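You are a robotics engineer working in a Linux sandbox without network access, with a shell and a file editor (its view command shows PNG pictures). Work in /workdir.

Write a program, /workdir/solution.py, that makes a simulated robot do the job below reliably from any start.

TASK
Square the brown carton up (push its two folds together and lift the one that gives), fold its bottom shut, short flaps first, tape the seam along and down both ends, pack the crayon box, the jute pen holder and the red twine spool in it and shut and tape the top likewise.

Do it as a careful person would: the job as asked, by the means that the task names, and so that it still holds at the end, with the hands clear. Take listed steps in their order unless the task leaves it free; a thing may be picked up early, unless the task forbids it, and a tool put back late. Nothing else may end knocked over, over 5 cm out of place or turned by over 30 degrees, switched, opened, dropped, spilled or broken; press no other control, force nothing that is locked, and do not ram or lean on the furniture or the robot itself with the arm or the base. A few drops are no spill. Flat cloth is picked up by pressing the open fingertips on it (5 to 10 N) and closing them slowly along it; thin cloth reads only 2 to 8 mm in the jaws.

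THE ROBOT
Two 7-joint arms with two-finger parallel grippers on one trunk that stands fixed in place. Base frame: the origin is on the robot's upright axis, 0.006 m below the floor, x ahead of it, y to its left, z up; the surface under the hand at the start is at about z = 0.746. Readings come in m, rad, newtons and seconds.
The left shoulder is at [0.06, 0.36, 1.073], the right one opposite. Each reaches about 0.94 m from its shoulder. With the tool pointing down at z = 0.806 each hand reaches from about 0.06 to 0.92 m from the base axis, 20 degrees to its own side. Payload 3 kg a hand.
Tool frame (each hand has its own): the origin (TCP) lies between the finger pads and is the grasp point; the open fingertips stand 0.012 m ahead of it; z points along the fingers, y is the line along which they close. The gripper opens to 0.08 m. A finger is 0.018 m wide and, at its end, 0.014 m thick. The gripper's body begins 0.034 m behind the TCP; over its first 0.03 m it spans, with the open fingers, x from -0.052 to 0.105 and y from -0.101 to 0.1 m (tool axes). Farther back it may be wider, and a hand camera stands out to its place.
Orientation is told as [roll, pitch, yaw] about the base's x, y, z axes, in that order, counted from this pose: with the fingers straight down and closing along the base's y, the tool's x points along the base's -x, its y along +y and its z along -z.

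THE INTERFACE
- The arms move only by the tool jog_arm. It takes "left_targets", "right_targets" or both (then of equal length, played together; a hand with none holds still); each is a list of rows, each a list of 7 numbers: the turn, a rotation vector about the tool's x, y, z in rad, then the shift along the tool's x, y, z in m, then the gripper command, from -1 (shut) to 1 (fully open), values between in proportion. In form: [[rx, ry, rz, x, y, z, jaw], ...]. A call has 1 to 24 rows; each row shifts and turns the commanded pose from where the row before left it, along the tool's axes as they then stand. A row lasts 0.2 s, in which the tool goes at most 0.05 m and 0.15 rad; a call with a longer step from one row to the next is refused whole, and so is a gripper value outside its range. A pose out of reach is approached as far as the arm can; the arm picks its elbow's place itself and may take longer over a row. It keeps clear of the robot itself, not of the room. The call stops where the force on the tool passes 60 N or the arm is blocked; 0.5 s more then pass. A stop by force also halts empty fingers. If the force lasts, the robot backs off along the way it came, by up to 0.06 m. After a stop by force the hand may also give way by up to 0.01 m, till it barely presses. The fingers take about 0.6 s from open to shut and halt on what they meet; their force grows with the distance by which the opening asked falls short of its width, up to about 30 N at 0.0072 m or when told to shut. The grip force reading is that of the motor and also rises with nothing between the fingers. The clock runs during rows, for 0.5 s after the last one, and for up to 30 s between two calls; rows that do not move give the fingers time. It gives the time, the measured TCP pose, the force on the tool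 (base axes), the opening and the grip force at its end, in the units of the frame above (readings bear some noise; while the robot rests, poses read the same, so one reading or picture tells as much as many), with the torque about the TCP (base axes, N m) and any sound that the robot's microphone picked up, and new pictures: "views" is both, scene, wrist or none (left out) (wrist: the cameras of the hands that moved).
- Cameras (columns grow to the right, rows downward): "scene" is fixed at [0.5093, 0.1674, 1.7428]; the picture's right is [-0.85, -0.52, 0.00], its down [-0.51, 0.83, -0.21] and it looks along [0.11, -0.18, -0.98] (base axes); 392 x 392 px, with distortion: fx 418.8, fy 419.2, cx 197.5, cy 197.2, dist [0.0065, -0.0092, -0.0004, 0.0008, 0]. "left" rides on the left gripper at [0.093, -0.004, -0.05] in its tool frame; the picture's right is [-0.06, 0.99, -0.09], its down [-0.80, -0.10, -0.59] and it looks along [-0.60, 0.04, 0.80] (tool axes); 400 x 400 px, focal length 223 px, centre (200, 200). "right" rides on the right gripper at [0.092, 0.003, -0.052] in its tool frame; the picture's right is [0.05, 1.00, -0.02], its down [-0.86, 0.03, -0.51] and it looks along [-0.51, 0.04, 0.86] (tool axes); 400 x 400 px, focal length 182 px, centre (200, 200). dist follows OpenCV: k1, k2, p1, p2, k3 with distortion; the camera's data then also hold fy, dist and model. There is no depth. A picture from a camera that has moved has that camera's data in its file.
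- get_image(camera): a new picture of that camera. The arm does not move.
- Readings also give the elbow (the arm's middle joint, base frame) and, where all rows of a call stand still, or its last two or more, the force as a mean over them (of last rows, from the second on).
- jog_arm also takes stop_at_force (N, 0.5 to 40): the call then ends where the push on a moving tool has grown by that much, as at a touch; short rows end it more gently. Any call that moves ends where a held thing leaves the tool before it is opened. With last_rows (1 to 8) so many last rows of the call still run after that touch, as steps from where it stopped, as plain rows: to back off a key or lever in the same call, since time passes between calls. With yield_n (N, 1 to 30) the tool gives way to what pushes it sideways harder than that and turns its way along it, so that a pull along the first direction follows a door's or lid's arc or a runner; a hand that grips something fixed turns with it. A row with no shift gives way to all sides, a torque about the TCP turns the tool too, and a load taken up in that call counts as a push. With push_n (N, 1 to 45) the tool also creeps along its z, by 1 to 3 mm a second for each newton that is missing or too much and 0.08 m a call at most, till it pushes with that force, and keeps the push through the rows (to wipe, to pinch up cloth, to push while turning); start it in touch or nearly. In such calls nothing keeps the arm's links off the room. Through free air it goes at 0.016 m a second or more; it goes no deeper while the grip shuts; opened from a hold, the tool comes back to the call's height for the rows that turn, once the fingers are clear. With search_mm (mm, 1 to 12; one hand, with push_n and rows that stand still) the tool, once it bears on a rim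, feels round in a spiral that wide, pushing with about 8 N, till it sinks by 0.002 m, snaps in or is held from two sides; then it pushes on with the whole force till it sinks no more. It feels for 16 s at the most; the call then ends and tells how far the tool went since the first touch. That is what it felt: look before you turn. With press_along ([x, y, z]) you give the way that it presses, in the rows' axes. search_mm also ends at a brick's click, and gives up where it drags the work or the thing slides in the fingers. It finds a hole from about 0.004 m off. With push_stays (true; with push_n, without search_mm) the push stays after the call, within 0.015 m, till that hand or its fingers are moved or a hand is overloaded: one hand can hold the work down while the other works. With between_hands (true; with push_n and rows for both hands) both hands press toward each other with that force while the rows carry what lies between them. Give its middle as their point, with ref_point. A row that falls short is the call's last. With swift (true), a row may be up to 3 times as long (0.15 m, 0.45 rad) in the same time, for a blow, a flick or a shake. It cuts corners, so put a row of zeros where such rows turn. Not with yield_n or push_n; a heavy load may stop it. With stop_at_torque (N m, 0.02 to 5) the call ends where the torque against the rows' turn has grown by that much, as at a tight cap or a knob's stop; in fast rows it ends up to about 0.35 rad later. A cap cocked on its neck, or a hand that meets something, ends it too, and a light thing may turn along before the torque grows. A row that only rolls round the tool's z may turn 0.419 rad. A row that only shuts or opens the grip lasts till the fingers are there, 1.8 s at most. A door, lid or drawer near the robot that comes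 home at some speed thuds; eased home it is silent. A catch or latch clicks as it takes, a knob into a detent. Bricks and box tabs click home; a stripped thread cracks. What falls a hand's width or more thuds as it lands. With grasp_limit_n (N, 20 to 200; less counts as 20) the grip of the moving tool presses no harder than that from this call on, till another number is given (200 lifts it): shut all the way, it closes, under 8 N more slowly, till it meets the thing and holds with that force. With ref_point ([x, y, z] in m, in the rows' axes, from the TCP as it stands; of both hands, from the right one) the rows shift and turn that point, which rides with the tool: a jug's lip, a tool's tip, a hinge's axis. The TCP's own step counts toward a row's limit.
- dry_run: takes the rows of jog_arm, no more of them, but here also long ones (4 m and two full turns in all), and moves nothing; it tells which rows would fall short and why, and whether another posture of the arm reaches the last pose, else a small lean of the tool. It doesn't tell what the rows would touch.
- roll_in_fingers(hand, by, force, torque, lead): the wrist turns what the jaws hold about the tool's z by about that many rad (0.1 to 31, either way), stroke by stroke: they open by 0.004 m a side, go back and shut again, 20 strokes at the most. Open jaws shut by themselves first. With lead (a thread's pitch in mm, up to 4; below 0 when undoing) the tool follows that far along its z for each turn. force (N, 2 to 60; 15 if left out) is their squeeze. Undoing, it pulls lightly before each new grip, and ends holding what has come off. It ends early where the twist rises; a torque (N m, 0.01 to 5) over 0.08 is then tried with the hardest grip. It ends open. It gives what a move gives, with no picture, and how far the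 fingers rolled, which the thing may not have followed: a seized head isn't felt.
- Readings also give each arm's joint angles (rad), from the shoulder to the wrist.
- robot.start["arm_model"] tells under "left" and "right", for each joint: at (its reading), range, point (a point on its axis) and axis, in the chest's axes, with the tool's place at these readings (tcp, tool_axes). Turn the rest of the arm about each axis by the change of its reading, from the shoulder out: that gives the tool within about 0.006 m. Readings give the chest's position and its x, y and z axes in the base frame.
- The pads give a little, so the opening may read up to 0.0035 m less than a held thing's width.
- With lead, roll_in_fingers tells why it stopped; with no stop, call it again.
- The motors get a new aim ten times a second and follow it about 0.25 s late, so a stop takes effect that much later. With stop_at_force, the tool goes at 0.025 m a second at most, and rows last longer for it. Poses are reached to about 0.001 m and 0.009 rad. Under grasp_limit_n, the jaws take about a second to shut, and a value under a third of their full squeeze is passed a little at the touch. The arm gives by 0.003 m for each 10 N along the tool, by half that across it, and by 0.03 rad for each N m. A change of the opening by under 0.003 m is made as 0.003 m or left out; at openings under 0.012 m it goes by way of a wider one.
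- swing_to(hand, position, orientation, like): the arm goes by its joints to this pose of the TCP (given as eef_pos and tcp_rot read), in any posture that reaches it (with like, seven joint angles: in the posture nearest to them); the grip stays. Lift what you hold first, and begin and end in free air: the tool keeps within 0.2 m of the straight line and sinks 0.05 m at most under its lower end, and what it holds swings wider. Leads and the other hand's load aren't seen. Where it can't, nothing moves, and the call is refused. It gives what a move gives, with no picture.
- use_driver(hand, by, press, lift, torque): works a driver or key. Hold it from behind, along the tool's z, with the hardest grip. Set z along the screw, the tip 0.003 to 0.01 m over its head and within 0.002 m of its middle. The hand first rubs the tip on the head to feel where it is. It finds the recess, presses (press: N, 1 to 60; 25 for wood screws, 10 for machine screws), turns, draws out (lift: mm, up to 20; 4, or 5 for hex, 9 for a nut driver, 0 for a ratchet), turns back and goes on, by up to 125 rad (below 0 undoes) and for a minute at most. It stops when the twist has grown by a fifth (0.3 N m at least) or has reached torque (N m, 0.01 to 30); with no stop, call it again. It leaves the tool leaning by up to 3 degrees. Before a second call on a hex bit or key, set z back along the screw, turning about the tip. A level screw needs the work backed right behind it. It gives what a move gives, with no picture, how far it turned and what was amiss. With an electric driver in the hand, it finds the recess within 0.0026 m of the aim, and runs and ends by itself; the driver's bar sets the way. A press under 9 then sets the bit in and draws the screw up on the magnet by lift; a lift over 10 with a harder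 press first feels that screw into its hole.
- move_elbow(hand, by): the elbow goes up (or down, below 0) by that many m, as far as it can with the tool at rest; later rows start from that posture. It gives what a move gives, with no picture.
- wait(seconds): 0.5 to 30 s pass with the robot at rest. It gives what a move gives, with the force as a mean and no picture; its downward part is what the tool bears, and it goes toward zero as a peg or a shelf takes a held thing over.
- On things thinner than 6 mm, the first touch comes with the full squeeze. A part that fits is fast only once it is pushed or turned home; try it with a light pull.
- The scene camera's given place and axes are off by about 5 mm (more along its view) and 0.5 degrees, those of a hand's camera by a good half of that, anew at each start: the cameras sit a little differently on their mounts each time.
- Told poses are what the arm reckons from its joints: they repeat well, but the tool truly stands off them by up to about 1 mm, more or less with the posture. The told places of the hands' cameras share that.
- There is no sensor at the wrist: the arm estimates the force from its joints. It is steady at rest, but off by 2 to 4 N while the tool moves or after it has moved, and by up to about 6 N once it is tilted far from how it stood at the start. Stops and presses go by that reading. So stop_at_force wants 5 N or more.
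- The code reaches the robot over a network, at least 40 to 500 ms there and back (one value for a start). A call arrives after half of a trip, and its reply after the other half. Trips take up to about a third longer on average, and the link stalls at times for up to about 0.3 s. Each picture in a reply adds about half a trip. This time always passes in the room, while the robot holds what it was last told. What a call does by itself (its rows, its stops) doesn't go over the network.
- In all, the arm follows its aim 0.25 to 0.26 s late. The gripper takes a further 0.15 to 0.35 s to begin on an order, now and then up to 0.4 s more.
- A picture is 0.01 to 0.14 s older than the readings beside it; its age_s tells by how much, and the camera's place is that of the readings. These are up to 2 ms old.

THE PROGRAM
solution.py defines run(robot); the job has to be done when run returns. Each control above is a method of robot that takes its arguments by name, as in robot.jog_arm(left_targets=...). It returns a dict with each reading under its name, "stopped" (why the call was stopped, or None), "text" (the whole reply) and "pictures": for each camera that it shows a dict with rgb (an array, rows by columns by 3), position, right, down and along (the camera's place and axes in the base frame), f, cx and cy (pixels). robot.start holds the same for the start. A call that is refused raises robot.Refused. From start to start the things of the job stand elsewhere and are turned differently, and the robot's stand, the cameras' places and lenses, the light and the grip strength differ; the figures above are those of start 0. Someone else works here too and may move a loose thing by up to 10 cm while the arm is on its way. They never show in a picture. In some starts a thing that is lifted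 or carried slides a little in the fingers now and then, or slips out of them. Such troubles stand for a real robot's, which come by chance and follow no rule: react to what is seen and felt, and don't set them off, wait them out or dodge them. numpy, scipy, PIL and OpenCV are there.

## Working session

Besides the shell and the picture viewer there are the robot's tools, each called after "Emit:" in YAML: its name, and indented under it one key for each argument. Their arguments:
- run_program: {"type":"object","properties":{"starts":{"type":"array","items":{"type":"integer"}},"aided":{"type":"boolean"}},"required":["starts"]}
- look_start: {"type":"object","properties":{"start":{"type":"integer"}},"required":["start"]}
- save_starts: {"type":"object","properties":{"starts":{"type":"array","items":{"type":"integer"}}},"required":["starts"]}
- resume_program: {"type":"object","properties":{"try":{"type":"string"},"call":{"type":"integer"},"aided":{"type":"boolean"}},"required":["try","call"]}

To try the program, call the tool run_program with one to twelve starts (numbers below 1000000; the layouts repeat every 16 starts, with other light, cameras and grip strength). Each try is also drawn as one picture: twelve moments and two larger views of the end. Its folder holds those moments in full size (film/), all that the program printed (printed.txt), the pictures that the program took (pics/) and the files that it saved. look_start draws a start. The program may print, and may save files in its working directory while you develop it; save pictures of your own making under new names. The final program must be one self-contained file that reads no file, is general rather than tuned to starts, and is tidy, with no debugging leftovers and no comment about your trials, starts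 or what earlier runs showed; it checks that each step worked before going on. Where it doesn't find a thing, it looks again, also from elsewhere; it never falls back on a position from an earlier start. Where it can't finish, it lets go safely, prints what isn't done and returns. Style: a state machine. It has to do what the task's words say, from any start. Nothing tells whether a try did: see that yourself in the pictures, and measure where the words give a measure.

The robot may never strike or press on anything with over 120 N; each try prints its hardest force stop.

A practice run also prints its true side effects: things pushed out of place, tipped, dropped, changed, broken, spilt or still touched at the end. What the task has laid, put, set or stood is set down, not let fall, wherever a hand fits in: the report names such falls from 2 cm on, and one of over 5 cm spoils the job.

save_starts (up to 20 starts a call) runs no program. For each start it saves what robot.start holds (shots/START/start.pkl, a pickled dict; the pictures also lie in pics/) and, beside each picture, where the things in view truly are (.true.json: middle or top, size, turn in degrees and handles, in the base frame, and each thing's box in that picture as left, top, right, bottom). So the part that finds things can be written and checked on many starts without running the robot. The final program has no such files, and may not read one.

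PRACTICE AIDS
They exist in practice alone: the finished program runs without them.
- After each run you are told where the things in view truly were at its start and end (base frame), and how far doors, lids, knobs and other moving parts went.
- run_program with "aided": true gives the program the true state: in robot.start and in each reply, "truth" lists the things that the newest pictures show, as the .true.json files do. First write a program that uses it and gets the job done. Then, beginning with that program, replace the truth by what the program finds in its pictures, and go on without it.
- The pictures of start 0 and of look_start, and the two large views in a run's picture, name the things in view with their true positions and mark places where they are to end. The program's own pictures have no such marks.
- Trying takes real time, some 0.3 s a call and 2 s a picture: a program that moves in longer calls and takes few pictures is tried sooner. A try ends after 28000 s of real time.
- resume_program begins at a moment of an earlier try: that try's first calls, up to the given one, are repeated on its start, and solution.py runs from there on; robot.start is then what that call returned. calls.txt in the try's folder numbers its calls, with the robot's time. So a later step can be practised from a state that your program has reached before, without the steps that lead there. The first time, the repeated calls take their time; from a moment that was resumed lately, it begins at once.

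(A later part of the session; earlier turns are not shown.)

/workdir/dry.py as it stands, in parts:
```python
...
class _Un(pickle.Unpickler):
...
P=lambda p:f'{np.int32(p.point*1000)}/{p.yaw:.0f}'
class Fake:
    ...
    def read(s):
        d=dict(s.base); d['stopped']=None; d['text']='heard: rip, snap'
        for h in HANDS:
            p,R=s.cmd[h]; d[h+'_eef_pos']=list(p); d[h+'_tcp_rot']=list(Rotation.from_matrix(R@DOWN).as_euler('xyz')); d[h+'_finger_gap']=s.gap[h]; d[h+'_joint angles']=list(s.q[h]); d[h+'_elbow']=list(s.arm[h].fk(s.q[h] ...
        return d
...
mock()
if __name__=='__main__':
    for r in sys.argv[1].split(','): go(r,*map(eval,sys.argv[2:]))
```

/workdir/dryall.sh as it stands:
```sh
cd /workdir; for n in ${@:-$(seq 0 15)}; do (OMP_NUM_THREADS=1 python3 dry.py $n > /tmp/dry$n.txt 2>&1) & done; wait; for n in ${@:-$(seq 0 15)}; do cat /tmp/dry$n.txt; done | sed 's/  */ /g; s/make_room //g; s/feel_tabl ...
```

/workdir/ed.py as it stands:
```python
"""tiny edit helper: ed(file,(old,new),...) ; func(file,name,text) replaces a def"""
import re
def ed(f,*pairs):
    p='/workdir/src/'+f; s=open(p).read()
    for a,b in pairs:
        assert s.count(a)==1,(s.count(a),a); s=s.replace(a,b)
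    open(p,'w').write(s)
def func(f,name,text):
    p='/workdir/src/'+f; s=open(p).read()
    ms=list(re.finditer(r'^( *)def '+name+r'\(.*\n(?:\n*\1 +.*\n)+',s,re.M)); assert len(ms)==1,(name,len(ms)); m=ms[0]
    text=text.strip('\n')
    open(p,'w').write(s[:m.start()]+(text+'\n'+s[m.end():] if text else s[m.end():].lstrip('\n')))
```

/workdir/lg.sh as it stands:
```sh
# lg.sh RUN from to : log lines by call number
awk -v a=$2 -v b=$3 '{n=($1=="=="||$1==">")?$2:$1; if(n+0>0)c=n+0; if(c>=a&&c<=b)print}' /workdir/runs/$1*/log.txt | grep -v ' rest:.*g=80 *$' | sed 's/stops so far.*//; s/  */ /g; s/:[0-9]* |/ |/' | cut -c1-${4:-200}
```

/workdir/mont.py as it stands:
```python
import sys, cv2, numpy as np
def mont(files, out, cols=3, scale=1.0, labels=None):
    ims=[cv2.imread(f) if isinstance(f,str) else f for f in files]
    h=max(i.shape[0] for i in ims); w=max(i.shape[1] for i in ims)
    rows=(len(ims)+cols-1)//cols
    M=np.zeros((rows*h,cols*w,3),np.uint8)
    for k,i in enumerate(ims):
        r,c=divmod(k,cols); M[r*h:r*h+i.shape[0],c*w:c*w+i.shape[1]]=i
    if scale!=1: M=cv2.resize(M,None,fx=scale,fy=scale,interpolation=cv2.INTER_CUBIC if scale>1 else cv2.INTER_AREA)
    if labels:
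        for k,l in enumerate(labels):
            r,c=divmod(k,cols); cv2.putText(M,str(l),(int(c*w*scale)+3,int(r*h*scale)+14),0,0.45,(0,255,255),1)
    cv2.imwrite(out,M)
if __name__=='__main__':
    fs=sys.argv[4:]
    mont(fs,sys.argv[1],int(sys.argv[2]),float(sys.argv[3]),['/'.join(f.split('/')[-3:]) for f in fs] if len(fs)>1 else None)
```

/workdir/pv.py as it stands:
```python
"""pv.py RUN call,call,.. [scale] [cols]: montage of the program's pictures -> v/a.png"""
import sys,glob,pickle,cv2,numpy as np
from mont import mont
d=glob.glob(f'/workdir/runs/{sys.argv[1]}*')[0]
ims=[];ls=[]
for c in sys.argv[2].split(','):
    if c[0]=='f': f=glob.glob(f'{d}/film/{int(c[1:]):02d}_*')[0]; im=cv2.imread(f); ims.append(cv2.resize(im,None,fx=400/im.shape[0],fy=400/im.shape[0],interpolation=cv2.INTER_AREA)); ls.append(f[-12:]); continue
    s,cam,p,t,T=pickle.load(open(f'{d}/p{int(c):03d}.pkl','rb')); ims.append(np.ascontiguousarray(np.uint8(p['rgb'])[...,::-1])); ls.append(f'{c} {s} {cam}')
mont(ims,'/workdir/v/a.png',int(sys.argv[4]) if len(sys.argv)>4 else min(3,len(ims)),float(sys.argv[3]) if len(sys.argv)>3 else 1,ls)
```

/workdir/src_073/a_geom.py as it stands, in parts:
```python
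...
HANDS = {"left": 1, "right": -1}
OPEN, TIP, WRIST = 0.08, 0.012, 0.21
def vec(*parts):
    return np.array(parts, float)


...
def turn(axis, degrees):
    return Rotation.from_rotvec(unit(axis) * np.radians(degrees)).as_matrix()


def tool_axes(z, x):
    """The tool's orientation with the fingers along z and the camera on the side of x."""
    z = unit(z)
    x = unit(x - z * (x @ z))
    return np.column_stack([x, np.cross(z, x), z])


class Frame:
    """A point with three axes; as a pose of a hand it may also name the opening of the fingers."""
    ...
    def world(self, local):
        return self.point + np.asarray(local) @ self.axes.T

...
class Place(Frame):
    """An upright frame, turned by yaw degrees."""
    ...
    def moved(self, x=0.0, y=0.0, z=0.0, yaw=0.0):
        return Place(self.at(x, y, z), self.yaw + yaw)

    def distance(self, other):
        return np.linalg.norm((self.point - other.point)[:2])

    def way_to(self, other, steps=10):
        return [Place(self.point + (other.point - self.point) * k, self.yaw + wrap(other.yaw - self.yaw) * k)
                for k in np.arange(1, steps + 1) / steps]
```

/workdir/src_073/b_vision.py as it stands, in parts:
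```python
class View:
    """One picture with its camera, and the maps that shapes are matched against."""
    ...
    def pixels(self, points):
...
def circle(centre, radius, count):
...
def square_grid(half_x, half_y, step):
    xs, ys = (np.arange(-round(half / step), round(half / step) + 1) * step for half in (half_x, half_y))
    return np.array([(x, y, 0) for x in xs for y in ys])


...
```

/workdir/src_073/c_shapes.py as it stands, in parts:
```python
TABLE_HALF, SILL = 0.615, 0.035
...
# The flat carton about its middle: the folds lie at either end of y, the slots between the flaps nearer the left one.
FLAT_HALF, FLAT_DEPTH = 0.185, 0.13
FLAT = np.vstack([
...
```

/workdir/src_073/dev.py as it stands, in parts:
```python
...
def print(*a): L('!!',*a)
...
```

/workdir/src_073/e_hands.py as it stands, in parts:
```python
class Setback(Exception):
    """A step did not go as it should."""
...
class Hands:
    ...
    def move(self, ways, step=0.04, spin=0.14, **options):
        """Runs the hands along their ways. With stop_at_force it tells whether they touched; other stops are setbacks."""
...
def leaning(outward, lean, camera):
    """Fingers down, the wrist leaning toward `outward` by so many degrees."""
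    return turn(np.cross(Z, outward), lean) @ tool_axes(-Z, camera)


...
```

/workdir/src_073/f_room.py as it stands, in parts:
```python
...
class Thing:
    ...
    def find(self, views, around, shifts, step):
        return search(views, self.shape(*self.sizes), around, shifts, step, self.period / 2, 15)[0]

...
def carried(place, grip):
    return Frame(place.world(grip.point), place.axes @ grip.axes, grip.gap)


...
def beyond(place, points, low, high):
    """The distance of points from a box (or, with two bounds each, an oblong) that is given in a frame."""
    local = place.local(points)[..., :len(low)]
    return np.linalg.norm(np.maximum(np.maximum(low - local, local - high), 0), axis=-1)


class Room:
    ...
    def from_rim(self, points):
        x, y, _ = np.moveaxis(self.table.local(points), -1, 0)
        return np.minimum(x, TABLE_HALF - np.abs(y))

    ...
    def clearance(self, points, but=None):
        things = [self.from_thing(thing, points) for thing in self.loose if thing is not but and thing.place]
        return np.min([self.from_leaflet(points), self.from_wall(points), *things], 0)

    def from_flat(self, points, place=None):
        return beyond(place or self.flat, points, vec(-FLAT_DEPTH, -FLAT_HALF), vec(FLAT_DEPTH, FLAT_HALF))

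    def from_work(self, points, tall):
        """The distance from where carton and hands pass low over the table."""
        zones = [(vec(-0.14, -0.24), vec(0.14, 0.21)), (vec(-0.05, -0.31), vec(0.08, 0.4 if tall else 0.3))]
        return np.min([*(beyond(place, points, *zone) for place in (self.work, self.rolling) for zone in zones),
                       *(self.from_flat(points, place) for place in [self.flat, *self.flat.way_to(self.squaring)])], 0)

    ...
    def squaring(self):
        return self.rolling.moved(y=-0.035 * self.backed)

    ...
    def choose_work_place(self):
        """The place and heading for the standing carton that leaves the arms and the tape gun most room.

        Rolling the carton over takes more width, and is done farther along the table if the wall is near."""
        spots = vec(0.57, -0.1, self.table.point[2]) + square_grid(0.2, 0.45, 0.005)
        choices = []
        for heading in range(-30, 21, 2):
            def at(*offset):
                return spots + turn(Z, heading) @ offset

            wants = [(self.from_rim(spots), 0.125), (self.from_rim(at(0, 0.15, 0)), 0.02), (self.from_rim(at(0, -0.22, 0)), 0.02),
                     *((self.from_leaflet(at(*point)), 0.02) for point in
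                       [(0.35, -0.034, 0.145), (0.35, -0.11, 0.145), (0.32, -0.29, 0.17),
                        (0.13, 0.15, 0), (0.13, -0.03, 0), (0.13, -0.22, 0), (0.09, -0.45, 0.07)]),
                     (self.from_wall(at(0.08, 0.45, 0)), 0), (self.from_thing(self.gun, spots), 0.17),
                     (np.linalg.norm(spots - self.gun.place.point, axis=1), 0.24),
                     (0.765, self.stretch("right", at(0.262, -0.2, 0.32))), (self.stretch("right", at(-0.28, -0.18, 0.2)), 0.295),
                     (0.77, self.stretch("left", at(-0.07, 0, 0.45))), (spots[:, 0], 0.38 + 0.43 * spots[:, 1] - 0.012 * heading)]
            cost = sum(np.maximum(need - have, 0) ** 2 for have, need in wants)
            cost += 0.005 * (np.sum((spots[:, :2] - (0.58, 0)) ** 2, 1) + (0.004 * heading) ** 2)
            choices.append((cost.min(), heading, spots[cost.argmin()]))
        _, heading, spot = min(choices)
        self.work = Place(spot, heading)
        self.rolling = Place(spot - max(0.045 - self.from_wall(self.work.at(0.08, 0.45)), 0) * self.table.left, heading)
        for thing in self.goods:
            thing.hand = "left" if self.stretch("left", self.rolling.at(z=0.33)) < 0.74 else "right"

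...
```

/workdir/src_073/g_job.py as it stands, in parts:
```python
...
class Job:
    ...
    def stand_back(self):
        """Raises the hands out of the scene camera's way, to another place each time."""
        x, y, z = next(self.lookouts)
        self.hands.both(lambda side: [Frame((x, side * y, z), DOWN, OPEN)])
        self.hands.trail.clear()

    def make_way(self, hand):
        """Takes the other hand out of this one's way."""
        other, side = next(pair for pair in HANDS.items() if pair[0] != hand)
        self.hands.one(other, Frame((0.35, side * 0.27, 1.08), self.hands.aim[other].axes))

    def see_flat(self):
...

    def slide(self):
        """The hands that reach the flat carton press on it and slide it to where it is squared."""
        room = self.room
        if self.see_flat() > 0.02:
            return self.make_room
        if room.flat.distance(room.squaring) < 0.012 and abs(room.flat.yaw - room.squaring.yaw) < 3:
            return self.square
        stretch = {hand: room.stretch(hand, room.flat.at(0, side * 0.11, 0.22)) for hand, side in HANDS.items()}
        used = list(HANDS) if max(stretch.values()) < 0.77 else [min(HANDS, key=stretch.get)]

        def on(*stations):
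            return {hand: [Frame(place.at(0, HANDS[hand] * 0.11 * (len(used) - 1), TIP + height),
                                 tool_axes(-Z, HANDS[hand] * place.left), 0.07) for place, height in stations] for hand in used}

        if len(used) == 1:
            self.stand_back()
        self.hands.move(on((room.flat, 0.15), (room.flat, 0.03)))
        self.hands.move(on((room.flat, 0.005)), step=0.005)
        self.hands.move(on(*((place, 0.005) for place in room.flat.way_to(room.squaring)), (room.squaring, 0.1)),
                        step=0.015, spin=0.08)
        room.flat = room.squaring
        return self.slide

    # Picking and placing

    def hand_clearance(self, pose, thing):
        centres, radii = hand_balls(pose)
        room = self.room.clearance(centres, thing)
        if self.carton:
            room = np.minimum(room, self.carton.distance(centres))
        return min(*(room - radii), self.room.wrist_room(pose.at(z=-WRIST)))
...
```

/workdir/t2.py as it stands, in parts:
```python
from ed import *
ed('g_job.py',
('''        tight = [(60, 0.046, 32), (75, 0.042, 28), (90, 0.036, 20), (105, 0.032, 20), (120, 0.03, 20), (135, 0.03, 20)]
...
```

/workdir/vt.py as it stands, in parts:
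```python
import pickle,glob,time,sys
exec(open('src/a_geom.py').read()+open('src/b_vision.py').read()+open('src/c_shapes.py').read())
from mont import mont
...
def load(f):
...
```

```bash
cd /workdir && python3 - <<'EOF'
from ed import *
func('g_job.py','slide','''
    def slide(self):
        """Slides the flat carton to where it is squared: held by its folds, or under one hand if the other cannot reach."""
        room = self.room
        if self.see_flat() > 0.02:
            raise Setback("the flat carton does not lie where it should")
        if room.flat.distance(room.squaring) < 0.012 and abs(room.flat.yaw - room.squaring.yaw) < 3:
            return self.square
        stretch = {hand: room.stretch(hand, room.flat.at(FOLD_GRIP, side * 0.125, 0.22)) for hand, side in HANDS.items()}
        used = list(HANDS) if max(stretch.values()) < 0.78 else [min(HANDS, key=stretch.get)]

        def hold(side, off, rise):
            if len(used) == 1:
                return Frame((TIP + 0.005 + rise + 2 * off) * Z, tool_axes(-Z, side * Y), OPEN)
            axes = leaning(-side * Y, 7, -X)
            pad = vec(FOLD_GRIP, side * (FLAT_HALF - 0.005 + off), 0.003 + rise)
            return Frame(pad - axes @ (0, side * OPEN / 2, TIP), axes, OPEN)

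        def through(*stations, **pace):
            self.hands.move({hand: [carried(place, hold(HANDS[hand], *rest)) for place, *rest in stations] for hand in used}, **pace)

        if len(used) == 1:
            self.stand_back()
        through((room.flat, 0.013, 0.13), (room.flat, 0.013, 0.02))
        through((room.flat, 0.013, 0), (room.flat, 0, 0), step=0.005)
        through(*((place, 0, 0) for place in room.flat.way_to(room.squaring)), (room.squaring, 0.013, 0),
                (room.squaring, 0.013, 0.1), step=0.015, spin=0.08)
        room.flat = room.squaring
        return self.slide
''')
ed('f_room.py',('''                       *(self.from_flat(points, place) for place in [self.flat, *self.flat.way_to(self.squaring)])], 0)''',
'''                       *(self.from_flat(points, place) for place in way),
                       *(beyond(place, points, vec(FOLD_GRIP - 0.03, -0.255), vec(FOLD_GRIP + 0.03, 0.255)) for place in way)], 0)'''),
('''        return np.min([*(beyond(place, points, *zone) for place in (self.work''','''        way = [self.flat, *self.flat.way_to(self.squaring)]
        return np.min([*(beyond(place, points, *zone) for place in (self.work'''))
ed('c_shapes.py',('FLAT_HALF, FLAT_DEPTH = 0.185, 0.13','FLAT_HALF, FLAT_DEPTH, FOLD_GRIP = 0.185, 0.13, -0.04'))
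EOF
bash dryall.sh > /tmp/after.txt; cat /tmp/after.txt | cut -c1-230
```

```text
# 0 work [554 -5 746]/-2; gun[ 502 -429 746]/-50; holder[694 387 746]/-3; spool[557 349 746]/-3; box[746 219 746]/-75;
# 1 work [544 -5 746]/-2; gun[ 535 -377 746]/-30; holder[508 448 746]/-2;
# 2 work [544 0 734]/-4; holder[471 270 734]/-5; spool[614 347 734]/-5; box[739 245 734]/-15;
# 3 work [580 9 734]/-8; gun[ 738 -322 734]/-30;
# 4 work [585 -15 726]/-8; gun[ 660 -422 726]/10; holder[507 263 726]/1;
# 5 work [539 0 742]/-6; gun[ 582 -511 742]/40; holder[473 275 742]/-3;
# 6 work [504 4 730]/-6; gun[ 441 -356 730]/-40; tape rq4=-1@lay_strip:18;
# 7 work [510 -10 734]/-10; gun[ 524 -362 734]/-10; holder[420 339 734]/-5; box[701 284 734]/75;
# 8 work [ 539 -280 734]/4; holder[ 735 -228 734]/-38; rsill=-19@approach:5 spool[ 454 -752 734]/-38; slide lwall=-3@stand_back:3; stand_up lsill=-25@roll_over:29; tip_on_end lsill=-11@roll_over:23; pack lwall=-0@make_way:3; pack 
# 9 work [454 44 742]/-4; gun[ 529 -502 742]/20; holder[601 379 742]/-5; spool[654 104 742]/-5; square lwall=-9@square:33 lsill=-1@square:33; stand_up lwall=-181@roll_over:23 lsill=-122@roll_over:23 lq3=-5@rest:5 lq2=-5@roll_over:
# 10 work [554 15 738]/-14; gun[ 697 -297 738]/-10;
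# 11 work [565 -5 738]/-4; gun[ 688 -345 738]/20; holder[599 445 738]/4;
# 12 work [629 0 738]/-18; box[757 362 738]/60;
# 13 work [600 -20 742]/-12; holder[577 338 742]/-5; spool[713 341 742]/-5;
# 14 work [519 15 738]/0; gun[ 572 -359 738]/-10; stand_up lwall=-78@roll_over:23 lq2=-5@roll_over:23; fold_short lwall=-47@fold_short:14; turn_along lwall=-68@swivel:8; fold_long lwall=-41@fold_long:6; tape lwall=-68@tape:3 rq4=-
# 15 work [590 0 726]/-10; gun[ 666 -359 726]/10; spool[538 271 726]/-1;
```

```bash
cd /workdir && python3 - <<'EOF'
from ed import *
func('g_job.py','slide','''
    def slide(self):
        """The hands slide the flat carton by its folds to where it is squared. If only one reaches, it pushes it nearer."""
        room, goal = self.room, self.room.squaring
        if self.see_flat() > 0.03:
            raise Setback("the flat carton does not lie where it should")
        if room.flat.distance(goal) < 0.012 and abs(room.flat.yaw - goal.yaw) < 3:
            return self.square
        stretch = {hand: room.stretch(hand, room.flat.at(FOLD_GRIP, side * 0.125, 0.22)) for hand, side in HANDS.items()}
        used, low = list(HANDS), 0.003
        if max(stretch.values()) > 0.79:
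            used, low = [min(HANDS, key=stretch.get)], -0.001
            goal = Place(room.flat.point - 0.12 * HANDS[used[0]] * Y, room.flat.yaw)
            self.make_way(used[0])

        def hold(side, off, height):
            axes = leaning(-side * Y, 7, -X)
            return Frame(vec(FOLD_GRIP, side * (FLAT_HALF + off), height) - axes @ (0, side * OPEN / 2, TIP), axes, OPEN)

        def through(*stations, **pace):
            self.hands.move({hand: [carried(place, hold(HANDS[hand], *how)) for place, *how in stations] for hand in used}, **pace)

        through((room.flat, 0.008, 0.13), (room.flat, 0.008, 0.025))
        through((room.flat, 0.008, low), (room.flat, -0.005, low), step=0.005)
        through(*((place, -0.005, low) for place in room.flat.way_to(goal)), (goal, 0.008, 0.006), (goal, 0.008, 0.1),
                step=0.015, spin=0.08)
        room.flat = goal
        return self.slide
''')
EOF
bash dryall.sh 3 8 14 | cut -c1-260; grep -n "tape\|lay_strip\|hold_seam" runs/071_start24/log.txt | head -30 | cut -c1-200; cat kin.py
```

```text
# 3 work [580 9 734]/-8; gun[ 738 -322 734]/-30;
# 8 work [ 539 -280 734]/4; holder[ 735 -228 734]/-38; rsill=-19@approach:5 spool[ 454 -752 734]/-38; slide rq4=-5@slide:23; slide rq4=-5@rest:5 rq2=-5@rest:5; stand_up lsill=-25@roll_over:29; tip_on_end lsill=-11@roll_over:23; pack lwall=-0@make_way:3; pack l
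# 14 work [519 15 738]/0; gun[ 572 -359 738]/-10; stand_up lwall=-78@roll_over:23 lq2=-5@roll_over:23; fold_short lwall=-47@fold_short:14; turn_along lwall=-68@swivel:8; fold_long lwall=-41@fold_long:6; tape lwall=-68@tape:3 rq4=-1@lay_strip:18;
4:  > 9 find tape gun 0.42 238,-784,730/-35.0
115:== 132 tape t=271 BB=46 FB=44 LB=89 RB=92 BT=1 LW=87 carton:537,-205,860/-176/t90 wall:542,-359,860/0
116:  133 tape:1307 | l 389,-18,1131 F=-2,-1,2 g=80   
119:  > 137 find tape gun 0.70 241,-780,732/-37.8
122:  > 139 find tape gun 0.65 241,-780,732/-37.8
126:  142 tape:1309 | r 240,-780,811 F=1,0,-5 g=22 T=0.05   gun:284,-792,810/-38
127:  144 tape:1310 | r 731,-267,1176 F=-3,1,-6 g=22 T=0.45   gun:745,-265,1131/-178/t90
128:  145 hold_seam:1242 | l 469,-288,988 F=0,-1,2 g=80   
129:  146 hold_seam:1243 | l 470,-289,928 e=1,-1,11 r=1 F=-1,0,15 g=79   BB=87 FB=89 LB=90
130:  147 lay_strip:1286 | r 779,-264,1035 e=-2,-3,8 r=1 F=-4,1,-6 g=22 T=0.35  row 8 (left hand): passed its limit at 78 N (the readings ar FB=88 wall:544,-355,860/0 gun:780,-263,988/-177/t90 the rig
132:  148 tape:1318 | r 779,-265,1035 e=-27,-3,-12 r=0 F=-4,2,-6 g=22 T=0.42  row 1 (left hand): the arm was blocked (forearm on the other BB=85 FB=86 carton:539,-201,860/-176/t90 the right upper arm 
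133:!! tape: stopped in row 1 (left hand): the arm was blocked (forearm on the other arm); the commanded pose is now the measured one
157:== 176 tape t=368 BB=50 FB=50 LB=89 RB=92 BT=1 LW=87
158:  177 tape:1307 | l 384,-21,1132 F=-1,-1,3 g=80   
161:  > 181 find tape gun 0.70 240,-778,732/-37.6
164:  > 183 find tape gun 0.64 240,-779,732/-37.7
168:  186 tape:1309 | r 240,-779,806 e=0,0,-4 r=0 F=0,0,-2 g=0  row 6 (right hand): the held thing left the tool; the comman 
169:!! tape: stopped in row 6 (right hand): the held thing left the tool; the commanded pose is now the measured one
177:  > 197 find tape gun 0.43 220,-777,732/-38.3
188:== 211 tape t=426 BB=51 FB=51 LB=90 RB=92 BT=2 LW=87
189:  212 tape:1307 | l 383,-22,1131 F=-1,-2,2 g=80   
192:  > 216 find tape gun 0.69 238,-777,732/-38.3
195:  > 218 find tape gun 0.65 237,-777,732/-37.9
199:  221 tape:1309 | r 238,-777,811 F=1,1,-6 g=22 T=0.03   gun:282,-789,810/-38
200:  223 tape:1310 | r 731,-261,1176 F=-2,2,-6 g=22 T=0.37   gun:745,-259,1130/-173/t90
201:  224 hold_seam:1242 | l 470,-289,987 F=-2,0,3 g=80   
202:  225 hold_seam:1243 | l 470,-290,927 e=0,-1,10 r=0 F=-2,-2,16 g=79   BB=89 FB=90
203:  226 lay_strip:1286 | r 780,-254,1027 F=-4,2,-5 g=22 T=0.43   BB=90 gun:780,-254,979/-174/t90 the right upper arm leant on something, up to 22 N
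205:  227 tape:1318 | r 808,-251,1037 F=-4,1,-7 g=22 T=0.30   gun:807,-250,990/-174/t90 the right upper arm leant on something, up to 14 N
206:!! tape: the right upper arm leant on something, up to 14 N
import numpy as np, pickle
from scipy.spatial.transform import Rotation as Rot
def rodr(a,t):
    K=np.array([[0,-a[2],a[1]],[a[2],0,-a[0]],[-a[1],a[0],0]]); return np.eye(3)+np.sin(t)*K+(1-np.cos(t))*K@K
class Arm:
    def __init__(s,start,h):
        m=start['arm_model'][h]; c=np.array(start['chest position'])
        s.q0=np.array(m['at']); s.pt=np.array(m['point'])+c; s.ax=np.array(m['axis']); s.ax/=np.linalg.norm(s.ax,axis=1)[:,None]
        s.tcp=np.array(m['tcp'])+c; s.R=Rot.from_matrix(np.array(m['tool_axes']).T).as_matrix(); s.lo,s.hi=np.array(m['range']).T
        s.nom=np.array([0,0.2,0,2.2,0,1.2,-0.78])
    def fk(s,q):
        R=np.eye(3); t=np.zeros(3); P=[];Ax=[]
        for i in range(7):
            P.append(R@s.pt[i]+t); Ax.append(R@s.ax[i])
            r=rodr(s.ax[i],q[i]-s.q0[i]); t=t+R@(s.pt[i]-r@s.pt[i]); R=R@r
        return R@s.tcp+t,R@s.R,np.array(P),np.array(Ax)
    def ik(s,p,R,q,it=30,null=0.0):
        q=np.array(q,float)
        for k in range(it):
            p0,R0,P,Ax=s.fk(q); e=np.r_[p-p0,0.3*Rot.from_matrix(R@R0.T).as_rotvec()]
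            if np.linalg.norm(e)<2e-4 and k>0: break
            J=np.vstack([np.cross(Ax,p0-P).T,0.3*Ax.T]); Ji=J.T@np.linalg.inv(J@J.T+1e-4*np.eye(6))
            d0=Ji@e; sat=((q<=s.lo+1e-6)&(d0<0))|((q>=s.hi-1e-6)&(d0>0))
            if sat.any(): J[:,sat]=0; Ji=J.T@np.linalg.inv(J@J.T+1e-4*np.eye(6))
            dq=Ji@e+(np.eye(7)-Ji@J)@(s.nom-q)*(null if k==0 else 0)
            q=np.clip(q+dq*min(1,0.3/np.abs(dq).max()),s.lo,s.hi)
        return q,np.linalg.norm(e)
    def follow(s,q,p,R,null=0.0):
        p0,R0,_,_=s.fk(q); rv=Rot.from_matrix(R0.T@R).as_rotvec(); n=int(max(np.linalg.norm(p-p0)/0.04,np.linalg.norm(rv)/0.14))+1; worst=0
        for k in range(1,n+1):
            q,e=s.ik(p0+(p-p0)*k/n,R0@Rot.from_rotvec(rv*k/n).as_matrix(),q,null=null); worst=max(worst,e)
        return q,worst
```

```bash
cd /workdir && python3 - <<'EOF'
from ed import *
ed('f_room.py',('''                     (0.77, self.stretch("left", at(-0.07, 0, 0.45))), (spots[:, 0], 0.38 + 0.43 * spots[:, 1] - 0.012 * heading)]''',
'''                     (0.77, self.stretch("left", at(-0.07, 0, 0.45))), (spots[:, 0], 0.38 + 0.43 * spots[:, 1] - 0.012 * heading),
                     (3 * self.stretch("right", at(-0.365, 0, 0.375)), 3 * 0.165)]'''))
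EOF
cat > t.py <<'EOF'
import sys; sys.argv=['x']
exec(open('dry.py').read().split("if __name__")[0])
import inspect
for r in ('073_start8','073_start24','073_start40'):
    m=_Un(open(glob.glob(f'runs/{r}/s0*_feel_table.pkl')[0],'rb')).load()[1]['room']
    m.choose_work_place(); print(P(m.work),P(m.rolling),'table',P(m.table),'leaf',P(m.leaflet))
self=m; spots=m.work.point[None]; heading=m.work.yaw
def at(*o): return spots+turn(Z,heading)@o
src=open('src/f_room.py').read(); a=src.index('wants = [(self.from_rim(spots)'); b=src.index('cost = sum(np.maximum(need - have')
exec(src[a:b].strip())
for i,(h,n) in enumerate(wants): print(i,int(1000*float(np.ravel(h-n)[0])),end='; ')
EOF
python3 t.py; bash dryall.sh 8; bash lg.sh 071_start40 120 330 150 | grep -E 'fitted|lay_strip|!!|==' | head -50
```

```text
[ 559 -265  734]/2 [ 509 -329  734]/2 table [ 327 -364  734]/-38 leaf [ 645 -646  734]/-38
[ 559 -265  730]/2 [ 508 -329  730]/2 table [ 325 -365  730]/-39 leaf [ 645 -646  730]/-39
[ 554 -260  730]/2 [ 506 -321  730]/2 table [ 328 -360  730]/-38 leaf [ 643 -642  730]/-38
0 -10; 1 -2; 2 237; 3 215; 4 157; 5 0; 6 243; 7 142; 8 36; 9 -31; 10 -33; 11 367; 12 367; 13 -4; 14 -16; 15 8; 16 310; 17 -15; 
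# 8 work [ 559 -265 734]/2; holder[ 747 -238 734]/-38; spool[ 735 -132 734]/-38; box[ 806 -380 734]/135; slide rq4=-5@slide:23; slide rq4=-5@rest:5 rq2=-5@rest:5; stand_up lsill=-22@roll_over:29; tip_on_end lsill=-28@roll_over:23; pack lwall=-0@make_way:3; pack lwall=-0@make_way:3 rsill=-14@approach:5; pack lwall=-0@make_way:3; tape rleaf=-24@lay_strip:8;
 131 lay_strip | r 781,-256,1026 F=0,0,1 g=22 T=-0.38 BB=89 FB=90 gun:780,-256,979/-175/t90
!! the right upper arm leant on something, up to 15 N
!! tape: the right upper arm leant on something, up to 15 N
== 148 recover t=317 BB=52 FB=53 LB=91 RB=91 FT=1 LW=87 carton:535,-199,860/-176/t90 gun:284,-793,760/-38
 > 153 fitted 0.46 along 538,-274,732/3.6 (96, 96, 54, 48) skew 3 moved 0,2 err 1,2
== 153 fold_long t=322 BB=52 FB=53 LB=91 RB=91 FT=1 LW=87
 > 162 fitted 0.46 along 538,-275,732/4.2 (96, 96, 54, 48) skew 1 moved 0,-1 err 0,1
== 162 tape t=342 BB=53 FB=53 LB=91 RB=91 BT=1 LW=87
 177 lay_strip | r 781,-256,1027 F=1,0,2 g=22 T=-0.39 gun:780,-256,980/-175/t90
 186 lay_strip | r 788,-256,1046 F=4,1,2 g=22 T=-0.89 rip gun:780,-256,999/-175/t90
 188 lay_strip | r 722,-260,1096 e=0,1,5 r=1 F=2,0,11 g=22 T=0.36 rip gun:726,-260,1049/-175/t90
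 189 lay_strip | r 620,-267,1112 e=0,1,5 r=0 F=2,1,15 g=22 T=-0.07 rip, rip gun:637,-266,1068/-176/t90
 192 lay_strip | r 309,-291,1057 F=2,0,5 g=22 T=-0.49 rip, rip, rip, riprip gun:354,-288,1047/4/t90
 195 lay_strip | r 268,-293,1053 F=0,0,0 g=22 T=-0.15 gun:314,-290,1047/4/t90
 205 lay_strip | r 276,-293,993 e=-2,1,-1 r=2 F=-7,1,2 g=22 T=0.72 rip gun:322,-289,985/4/t90
 206 lay_strip | r 338,-288,1040 e=-2,1,-1 r=2 F=-7,-1,1 g=22 T=0.91 snap LW=88 carton:539,-199,860/-175/t90 gun:376,-285,1014/3/t90
 207 lay_strip | r 311,-291,1041 F=1,0,0 g=22 T=-0.08 gun:350,-288,1016/3/t90
== 214 check_tape t=459 BB=90 FB=90 LB=91 RB=91 BT=1 LW=88 carton:536,-199,860/-175/t90
 > 225 fitted 0.34 along 540,-274,732/5.4 (90, 90, 90, 90) skew 1 moved 2,0 err 1,2
== 225 tip_on_end t=482 BB=90 FB=90 LB=91 RB=91 BT=1 LW=88
 > 240 fitted 0.40 on end 546,-307,732/6.5 (90, 90, 90, 90) skew 1 moved 1,3 err 2,3
== 240 set_upright t=512 BB=90 FB=90 LB=90 RB=90 BT=1 LW=87
 > 255 fitted 0.50 along 508,-311,732/5.2 (0, 0, 0, 0) skew -3 moved -2,2 err 0,2
== 255 spread t=543 BB=90 FB=90 LB=90 RB=90 BT=1 LW=88
 > 263 fitted 0.46 along 506,-311,732/5.6 (0, 0, -48, -48) skew -3 moved -2,0 err 1,1
== 263 pack t=561 BB=90 FB=90 LB=90 RB=90 BT=-48 FT=-48 LW=88 carton:495,-236,786/5/t90 wall:516,-388,786/0
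!! pack: the crayon box is not where it seems to be
== 300 recover t=610 BB=90 FB=90 LB=90 RB=90 BT=-48 FT=-48 LW=88
 > 305 fitted 0.47 along 506,-311,732/4.6 (0, 0, -51, -48) skew -3 moved 0,-1 err 1,1
== 305 pack t=618 BB=90 FB=90 LB=90 RB=90 BT=-48 FT=-48 LW=88
```

```bash
cd /workdir && bash lg.sh 073_start41 230 258 190; python3 pv.py 073_start41 250,251,252 1.2
```

```text
 > 230 fitted 0.55 along 459,40,742/-5.0 (0, 0, -48, -48) skew -2 moved 0,-1 err 0,-1
== 230 pack t=468 BB=90 FB=90 LB=90 RB=90 BT=-49 FT=-49 LW=88
 231 make_way | r 350,-270,1080 F=1,0,0 g=80 
 233 approach | l 705,254,985 F=-1,2,0 g=72 
 234 approach | l 705,254,895 F=0,0,2 g=72 
 > 235 find crayon box 0.39 673,239,742/27.3
 > 235 find crayon box 0.39 673,239,742/27.3
 > 235 polish 675,240,742/28.2 [48.4 24.7 23.3]
 236 approach | l 704,256,816 F=-1,-1,0 g=72 
 > 237 find crayon box 0.41 674,239,742/27.3
 > 237 find crayon box 0.41 674,239,742/27.3
 > 237 polish 675,240,742/27.2 [47.8 24.2 24.6]
 238 take | l 704,255,765 F=0,1,0 g=72 FT=-52
 239 take | l 704,255,765 F=-2,2,4 g=48 FT=-53
 240 pack | l 705,255,861 e=244,188,-125 r=60 F=0,1,0 g=35 row 4 (left hand): the held thing left the tool; the command FT=-49 box:680,241,754/-154
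!! pack: stopped in row 4 (left hand): the held thing left the tool; the commanded pose is now the measured one
 241 let_go | l 705,256,980 F=0,0,0 g=10 
 242 let_go | r 350,-269,1080 F=-1,-1,2 g=80 
== 242 recover t=489 BB=90 FB=90 LB=90 RB=90 BT=-49 FT=-49 LW=88
 > 247 fitted 0.54 along 458,40,742/-5.1 (0, 0, -48, -48) skew -2 moved -1,0 err -1,-1
== 247 retrieve t=494 BB=90 FB=90 LB=90 RB=90 BT=-49 FT=-49 LW=88
 248 stand_back | l 320,321,1150 F=-1,0,0 g=80 | r 319,-319,1149 F=1,1,0 g=80 
 > 251 find crayon box 0.14 440,-494,742/61.9
== 251 recover t=498 BB=90 FB=90 LB=90 RB=90 BT=-49 FT=-49 LW=88
 > 256 fitted 0.54 along 459,40,742/-4.8 (0, 0, -48, -51) skew -2 moved 1,0 err 0,0
== 256 pack t=504 BB=90 FB=90 LB=90 RB=90 BT=-49 FT=-49 LW=88
 257 make_way | r 350,-270,1080 F=0,2,0 g=80 
!! pack: the crayon box is out of reach
 258 retrace | r 317,-102,1082 F=-1,0,0 g=80 Traceback (most recent call last):
  File "/workdir/pv.py", line 8, in <module>
    s,cam,p,t,T=pickle.load(open(f'{d}/p{int(c):03d}.pkl','rb')); ims.append(np.ascontiguousarray(np.uint8(p['rgb'])[...,::-1])); ls.append(f'{c} {s} {cam}')
                            ~~~~^^^^^^^^^^^^^^^^^^^^^^^^^^^^^^^
FileNotFoundError: [Errno 2] No such file or directory: '/workdir/runs/073_start41/p252.pkl'
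```

```bash
cd /workdir && python3 pv.py 073_start41 249,250,251 1.1
```

```text
(no output)
```

View /workdir/v/a.png

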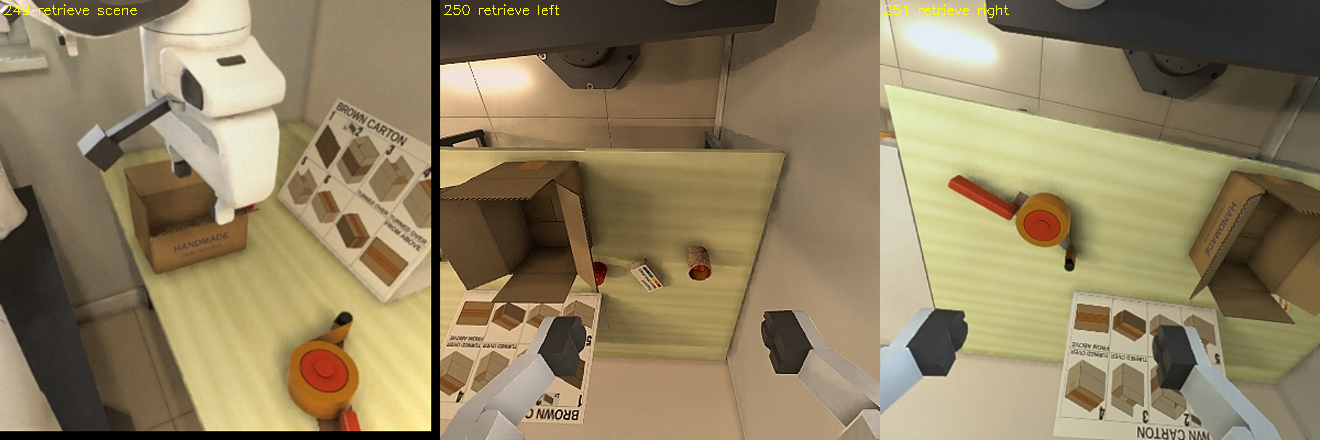

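```bash
cd /workdir && for d in runs/0[4-7]*; do [ -f $d/log.txt ] && grep -H "left the tool" $d/log.txt | grep -v '!!' | sed 's/runs\///; s/\/log.txt//; s/  */ /g; s/the held thing left the tool; the comman./../' | cut -c1-170; done; ls -d runs/0[4-7]* | wc -l; grep -l "== .* feel_table" runs/0[4-7]*/log.txt | wc -l
```

```text
049_start20: 335 tape:1145 | r 654,-413,810 F=-1,2,1 g=0 row 6 (right hand): ..gun:684,-379,760/37
051_start21: 101 tape:1182 | r 582,-476,814 e=0,0,-9 r=0 F=-1,-1,-1 g=0 row 5 (right hand): ..
062_start25: 65 park:971 | l 710,256,785 e=-9,-1,0 r=11 F=-1,0,2 g=42 row 5 (left hand): .. box:679,239,754/-152
070_start20: 368 put:980 | r 659,-414,789 e=4,0,9 r=0 F=-2,-1,2 g=0 row 14 (right hand): the held thing left the tool; the comma gun:702,-388,759/37
070_start21: 212 pack:1321 | l 573,223,953 e=30,194,0 r=0 F=-2,-2,4 g=43 thud row 14 (left hand): ..box:597,206,754/-71
070_start21: 254 pack:1321 | l 576,343,878 e=33,314,-63 r=9 F=-1,0,3 g=39 row 4 (left hand): .. spool:577,342,763/94
070_start21: 291 pack:1321 | l 471,261,915 e=-62,294,-54 r=21 F=-1,-2,2 g=44 row 4 (left hand): .. holder:472,257,777/49
070_start25: 153 tape:1277 | r 602,-69,1187 e=-54,-73,2 r=2 F=1,0,1 g=0 thud row 13 (right hand): the held thing left the tool; the comma BB=45 FB=45 carton:474,146,870/-
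071_start24: 186 tape:1309 | r 240,-779,806 e=0,0,-4 r=0 F=0,0,-2 g=0 row 6 (right hand): ..
071_start24: 265 tape:1309 | r 239,-776,811 F=0,0,-2 g=0 row 6 (right hand): ..gun:290,-779,760/-44
071_start25: 153 tape:1310 | r 471,-243,1180 e=-185,-246,-5 r=12 F=0,1,0 g=0 thud row 6 (right hand): ..gun:581,-251,770/-157/t177
071_start40: 402 pack:1360 | r 737,-229,890 e=242,46,-63 r=16 F=-1,0,2 g=41 row 4 (right hand): ..holder:738,-225,765/157
073_start24: 427 tape:1315 | r 238,-782,804 e=0,0,-7 r=0 F=1,1,-2 g=0 row 6 (right hand): ..
073_start40: 23 park:1029 | r 632,-264,815 e=-117,-30,2 r=0 F=0,2,0 g=44 row 5 (right hand): ..holder:581,-276,765/157
073_start40: 202 retrace:505 | r 610,-544,1164 e=36,15,39 r=43 F=1,0,6 g=0 thud row 11 (right hand): the held thing left the tool; the comma gun:695,-593,759/-140/t178
073_start41: 240 pack:1366 | l 705,255,861 e=244,188,-125 r=60 F=0,1,0 g=35 row 4 (left hand): .. FT=-49 box:680,241,754/-154
81
52
```

```bash
cd /workdir && cat vt.py | head -40; for d in runs/07[0-3]*; do python3 - $d <<'EOF'
import sys,glob,pickle
d=sys.argv[1]
o=[]
for f in sorted(glob.glob(d+'/p*.pkl')):
    s,cam,*_=pickle.load(open(f,'rb'))
    if cam=='scene' and s!='survey': o.append(f[-7:-4]+s)
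if o: print(d,*o)
EOF
done
```

```text
import pickle,glob,time,sys
exec(open('src/a_geom.py').read()+open('src/b_vision.py').read()+open('src/c_shapes.py').read())
from mont import mont
np.set_printoptions(precision=3,suppress=True,linewidth=170)
def cam(p): return np.array(p['position']),np.column_stack([p['right'],p['down'],p['along']])
def load(f):
    D=pickle.load(open(f,'rb')); V={}; r=D[0][3]; M={}
    for c in HANDS:
        o,Rc=cam(D[0][1][c]); M[c]=(Rc.T@(np.array(r[c+'_eef_pos'])-o),Rc.T@Rotation.from_euler('xyz',r[c+'_tcp_rot']).as_matrix()@DOWN)
    for tag,P,T,r in D:
        for c,p in P.items():
            o,Rc=cam(p); v=View(p,None if c=='scene' else (o+Rc@M[c][0],Rc@M[c][1],0.04 if (tag,c)==('folds','left') else 0.08)); v.raw=p['rgb']; v.c=c; v.pic=p
            if c!='scene': v.tool=Frame(o+Rc@M[c][0],Rc@M[c][1])
            V.setdefault(tag,[]).append(v)
    for c in HANDS:
        e=mount_error([(View(v.pic),v.tool) for v in V['start']+V['survey'] if v.c==c])
        for v in sum(V.values(),[]):
            if v.c==c: v.origin+=v.tool.axes@e
    return V,D[-1][2]
def tplace(t,zt): return Place(vec(*t['centre'][:2],zt),t['yaw'])
def draw(v,items,k=2):
    im=cv2.resize((v.raw[:,:,::-1]*(0.6+0.4*v.free[...,None])).astype(np.uint8),None,fx=k,fy=k,interpolation=cv2.INTER_CUBIC)
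    for sh,pl in items:
        for p,s in zip(v.pixels(pl.world(sh[:,:3])),sh):
            if abs(p).max()<2000: cv2.circle(im,tuple(np.int32((p+.5)*k)),1,(0,255,0) if not s[6:].any() else (255,255,0) if s[6:].sum()>0 else (255,0,0),-1)
    return im
def truths(T):
    zt=T['brown carton']['foot_top_z'][0]; o={'flat':tplace(T['brown carton'],zt).moved(0.075,yaw=90)}
    if 'carton leaflet' in T: o['leaflet']=tplace(T['carton leaflet'],zt).moved(yaw=90).moved(-0.0965)
    if 'red tape gun' in T: o['gun']=tplace(T['red tape gun'],zt).moved(-0.0405,-0.0175)
    for k,n in(('spool','red twine spool'),('holder','jute pen holder'),('box','crayon box')):
        if n in T: o[k]=tplace(T[n],zt)
    return o,zt
def rep(n,F,t):
    s,p=F[0]; o=[q for q in F if q[1].distance(p)>0.02]
    e=f"{np.int32(np.round(t.local(p.point)[:2]*1000))} {wrap(p.yaw-t.yaw,180 if n=='box' else 360 if n in('flat','gun','leaflet') else .01):.1f}" if t else f'{p.point[:2]} {p.yaw:.0f}'
    return f"{n} {s:.2f}/{o[0][0] if o else 0:.2f} {e}"
runs/070_start25 177tape 186tape 195tape 204tape 213tape 239tape 248tape 257tape 266tape 275tape 301tape 310tape 319tape 328tape 337tape
runs/071_start24 195retrieve
runs/071_start25 162retrieve 173retrieve 197tape
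runs/071_start40 411retrieve
runs/072_start41 113fold_short
runs/073_start24 436retrieve
runs/073_start40 027retrieve
runs/073_start41 249retrieve
```

```bash
cd /workdir && cat > ov.py <<'EOF'
"""offline vision helpers on saved runs"""
import warnings;warnings.simplefilter('ignore')
import sys,glob,pickle,time,numpy as np
exec(''.join(open(f).read() for f in sorted(glob.glob('src/?_*.py'))))
from mont import mont
np.set_printoptions(precision=3,suppress=True,linewidth=170)
class _Un(pickle.Unpickler):
    def persistent_load(s,k): return globals()[k]
P=lambda p:f'{np.int32(p.point[:2]*1000)}/{p.yaw:.0f}'
def rundir(r): return glob.glob(f'runs/{r}')[0]
def state(r,call):
    f=[x for x in sorted(glob.glob(rundir(r)+'/s[0-9]*.pkl')) if int(x.split('/s')[-1][:3])<=call][-1]
    return _Un(open(f,'rb')).load()[1]
def view(r,n):
    s,cam,p,t,T=pickle.load(open(f'{rundir(r)}/p{n:03d}.pkl','rb'))
    v=View(p) if t is None else View(p,Frame(*t[:3]),t[3]); v.raw=np.uint8(p['rgb']); v.T=T; v.cam=cam; return v
NAMES=dict(gun='red tape gun',box='crayon box',spool='red twine spool',holder='jute pen holder')
def draw(v,items,k=2):
    im=cv2.resize((v.raw[:,:,::-1]*(0.6+0.4*v.free[...,None])).astype(np.uint8),None,fx=k,fy=k,interpolation=cv2.INTER_CUBIC)
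    for sh,pl in items:
        for p,s in zip(v.pixels(pl.world(sh[:,:3])),sh):
            if abs(p).max()<2000: cv2.circle(im,tuple(np.int32((p+.5)*k)),1,(0,255,0) if not s[6:].any() else (255,255,0) if s[6:].sum()>0 else (255,0,0),-1)
    return im
EOF
cat > t.py <<'EOF'
from ov import *
from multiprocessing import Pool
def f(a):
    r,n,names=a; d=state(r,max(n,14)); room=d['room']; V=[view(r,n+i) for i in range(3)]; T=V[-1].T; o=r[4:]
    for k in names:
        th=getattr(room,k); step=.024 if k=='gun' else .012
        if NAMES[k] not in T: continue
        tr=np.array(T[NAMES[k]]['centre'])
        middle, shifts = room.table.moved(0.25), square_grid(0.26, TABLE_HALF, step)
        free=room.clearance(middle.world(shifts),th)>.015; o+=' | '+k
        for vs in [[v] for v in V]+[V]:
            s,p=th.find(vs,middle,shifts[free],step); ok=np.linalg.norm((p.point-tr)[:2])<(.06 if k=='gun' else .02)
            o+=f" {int(s*100)}{'*' if ok else ''}"
    return o
runs={}
for d in sorted(glob.glob('runs/0[67]*')):
    if glob.glob(d+'/s01*_make_room.pkl') and d[5:8]>='070': runs[d.split('start')[1]]=d[5:]
J=[(r,2,NAMES) for r in runs.values()]+[('071_start24',195,['gun']),('073_start24',436,['gun']),('071_start40',411,['holder']),('073_start40',27,NAMES),('073_start41',249,NAMES)]
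cv2.setNumThreads(1)
for o in Pool(8).map(f,J): print(o)
EOF
OMP_NUM_THREADS=1 python3 t.py; nproc
```

```text
start17 | box 34 42 33* 28* | spool 46* 51* 10 28* | holder 51* 56* 14 35*
start19 | gun 60* 60* 58* 57* | box 39* 31* 20 24* | spool 49* 49* 16 30* | holder 57* 50* 32 35*
start20 | gun 52* 22 61* 48* | box 41* 29* 30* 30* | spool 54* 50* 10 34* | holder 48* 46* 22 33*
start21 | gun 64* 23 65* 54* | box 35* 29 37* 27* | spool 14 47* 25 20* | holder 17 55* 55* 27*
start22 | gun 46* 48* 60* 45* | box 28 32* 22 15 | spool 13 53* 10 24* | holder 17 47* 13 19*
start23 | gun 64* 53* 61* 59* | box 34* 36* 28* 31* | spool 42* 50* 12 37* | holder 52* 52* 15 34*
start24 | box 33 25 35* 20* | spool 44 43* 49* 31* | holder 54 49* 52* 32*
start25 | gun 55* 23 60* 49* | box 38* 34* 37* 30* | spool 48* 50* 49* 43* | holder 48* 50* 46* 40*
start28 | box 28* 28* 30* 26* | spool 41* 52* 47* 39* | holder 49* 52* 37 42*
start30 | gun 64* 35* 62* 53* | box 27 37* 19 25* | spool 44* 51* 22 37* | holder 53* 50* 33 41*
start40 | box 33* 35* 37* 31* | spool 46* 49* 50* 44* | holder 50* 43 55* 42*
start41 | gun 61* 23 64* 49* | box 22 33* 33* 22* | spool 42* 53* 51* 39* | holder 52* 55* 50* 38*
start44 | box 37* 28* 27* 28* | spool 55* 54* 47* 44* | holder 51* 52* 40 45*
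start8 | box 32* 29* 27* 26* | spool 41* 49* 46* 24* | holder 58* 55* 51* 44*
start9 | gun 60* 23 60* 47* | box 24 33* 31* 19 | spool 48* 51* 47* 32* | holder 57* 54* 47* 32*
start24 | gun 64 23 23 42
start24 | gun 65 22 20 43
start40 | holder 26 58* 54* 42*
start40 | gun 66* 27 21 44* | box 34* 23 35* 27* | spool 46* 45* 47* 39* | holder 54* 41 58* 46*
start41 | gun 58* 24 64* 47* | box 27 35* 20 13 | spool 16 29 18 14 | holder 17 52* 30 22*
2
```

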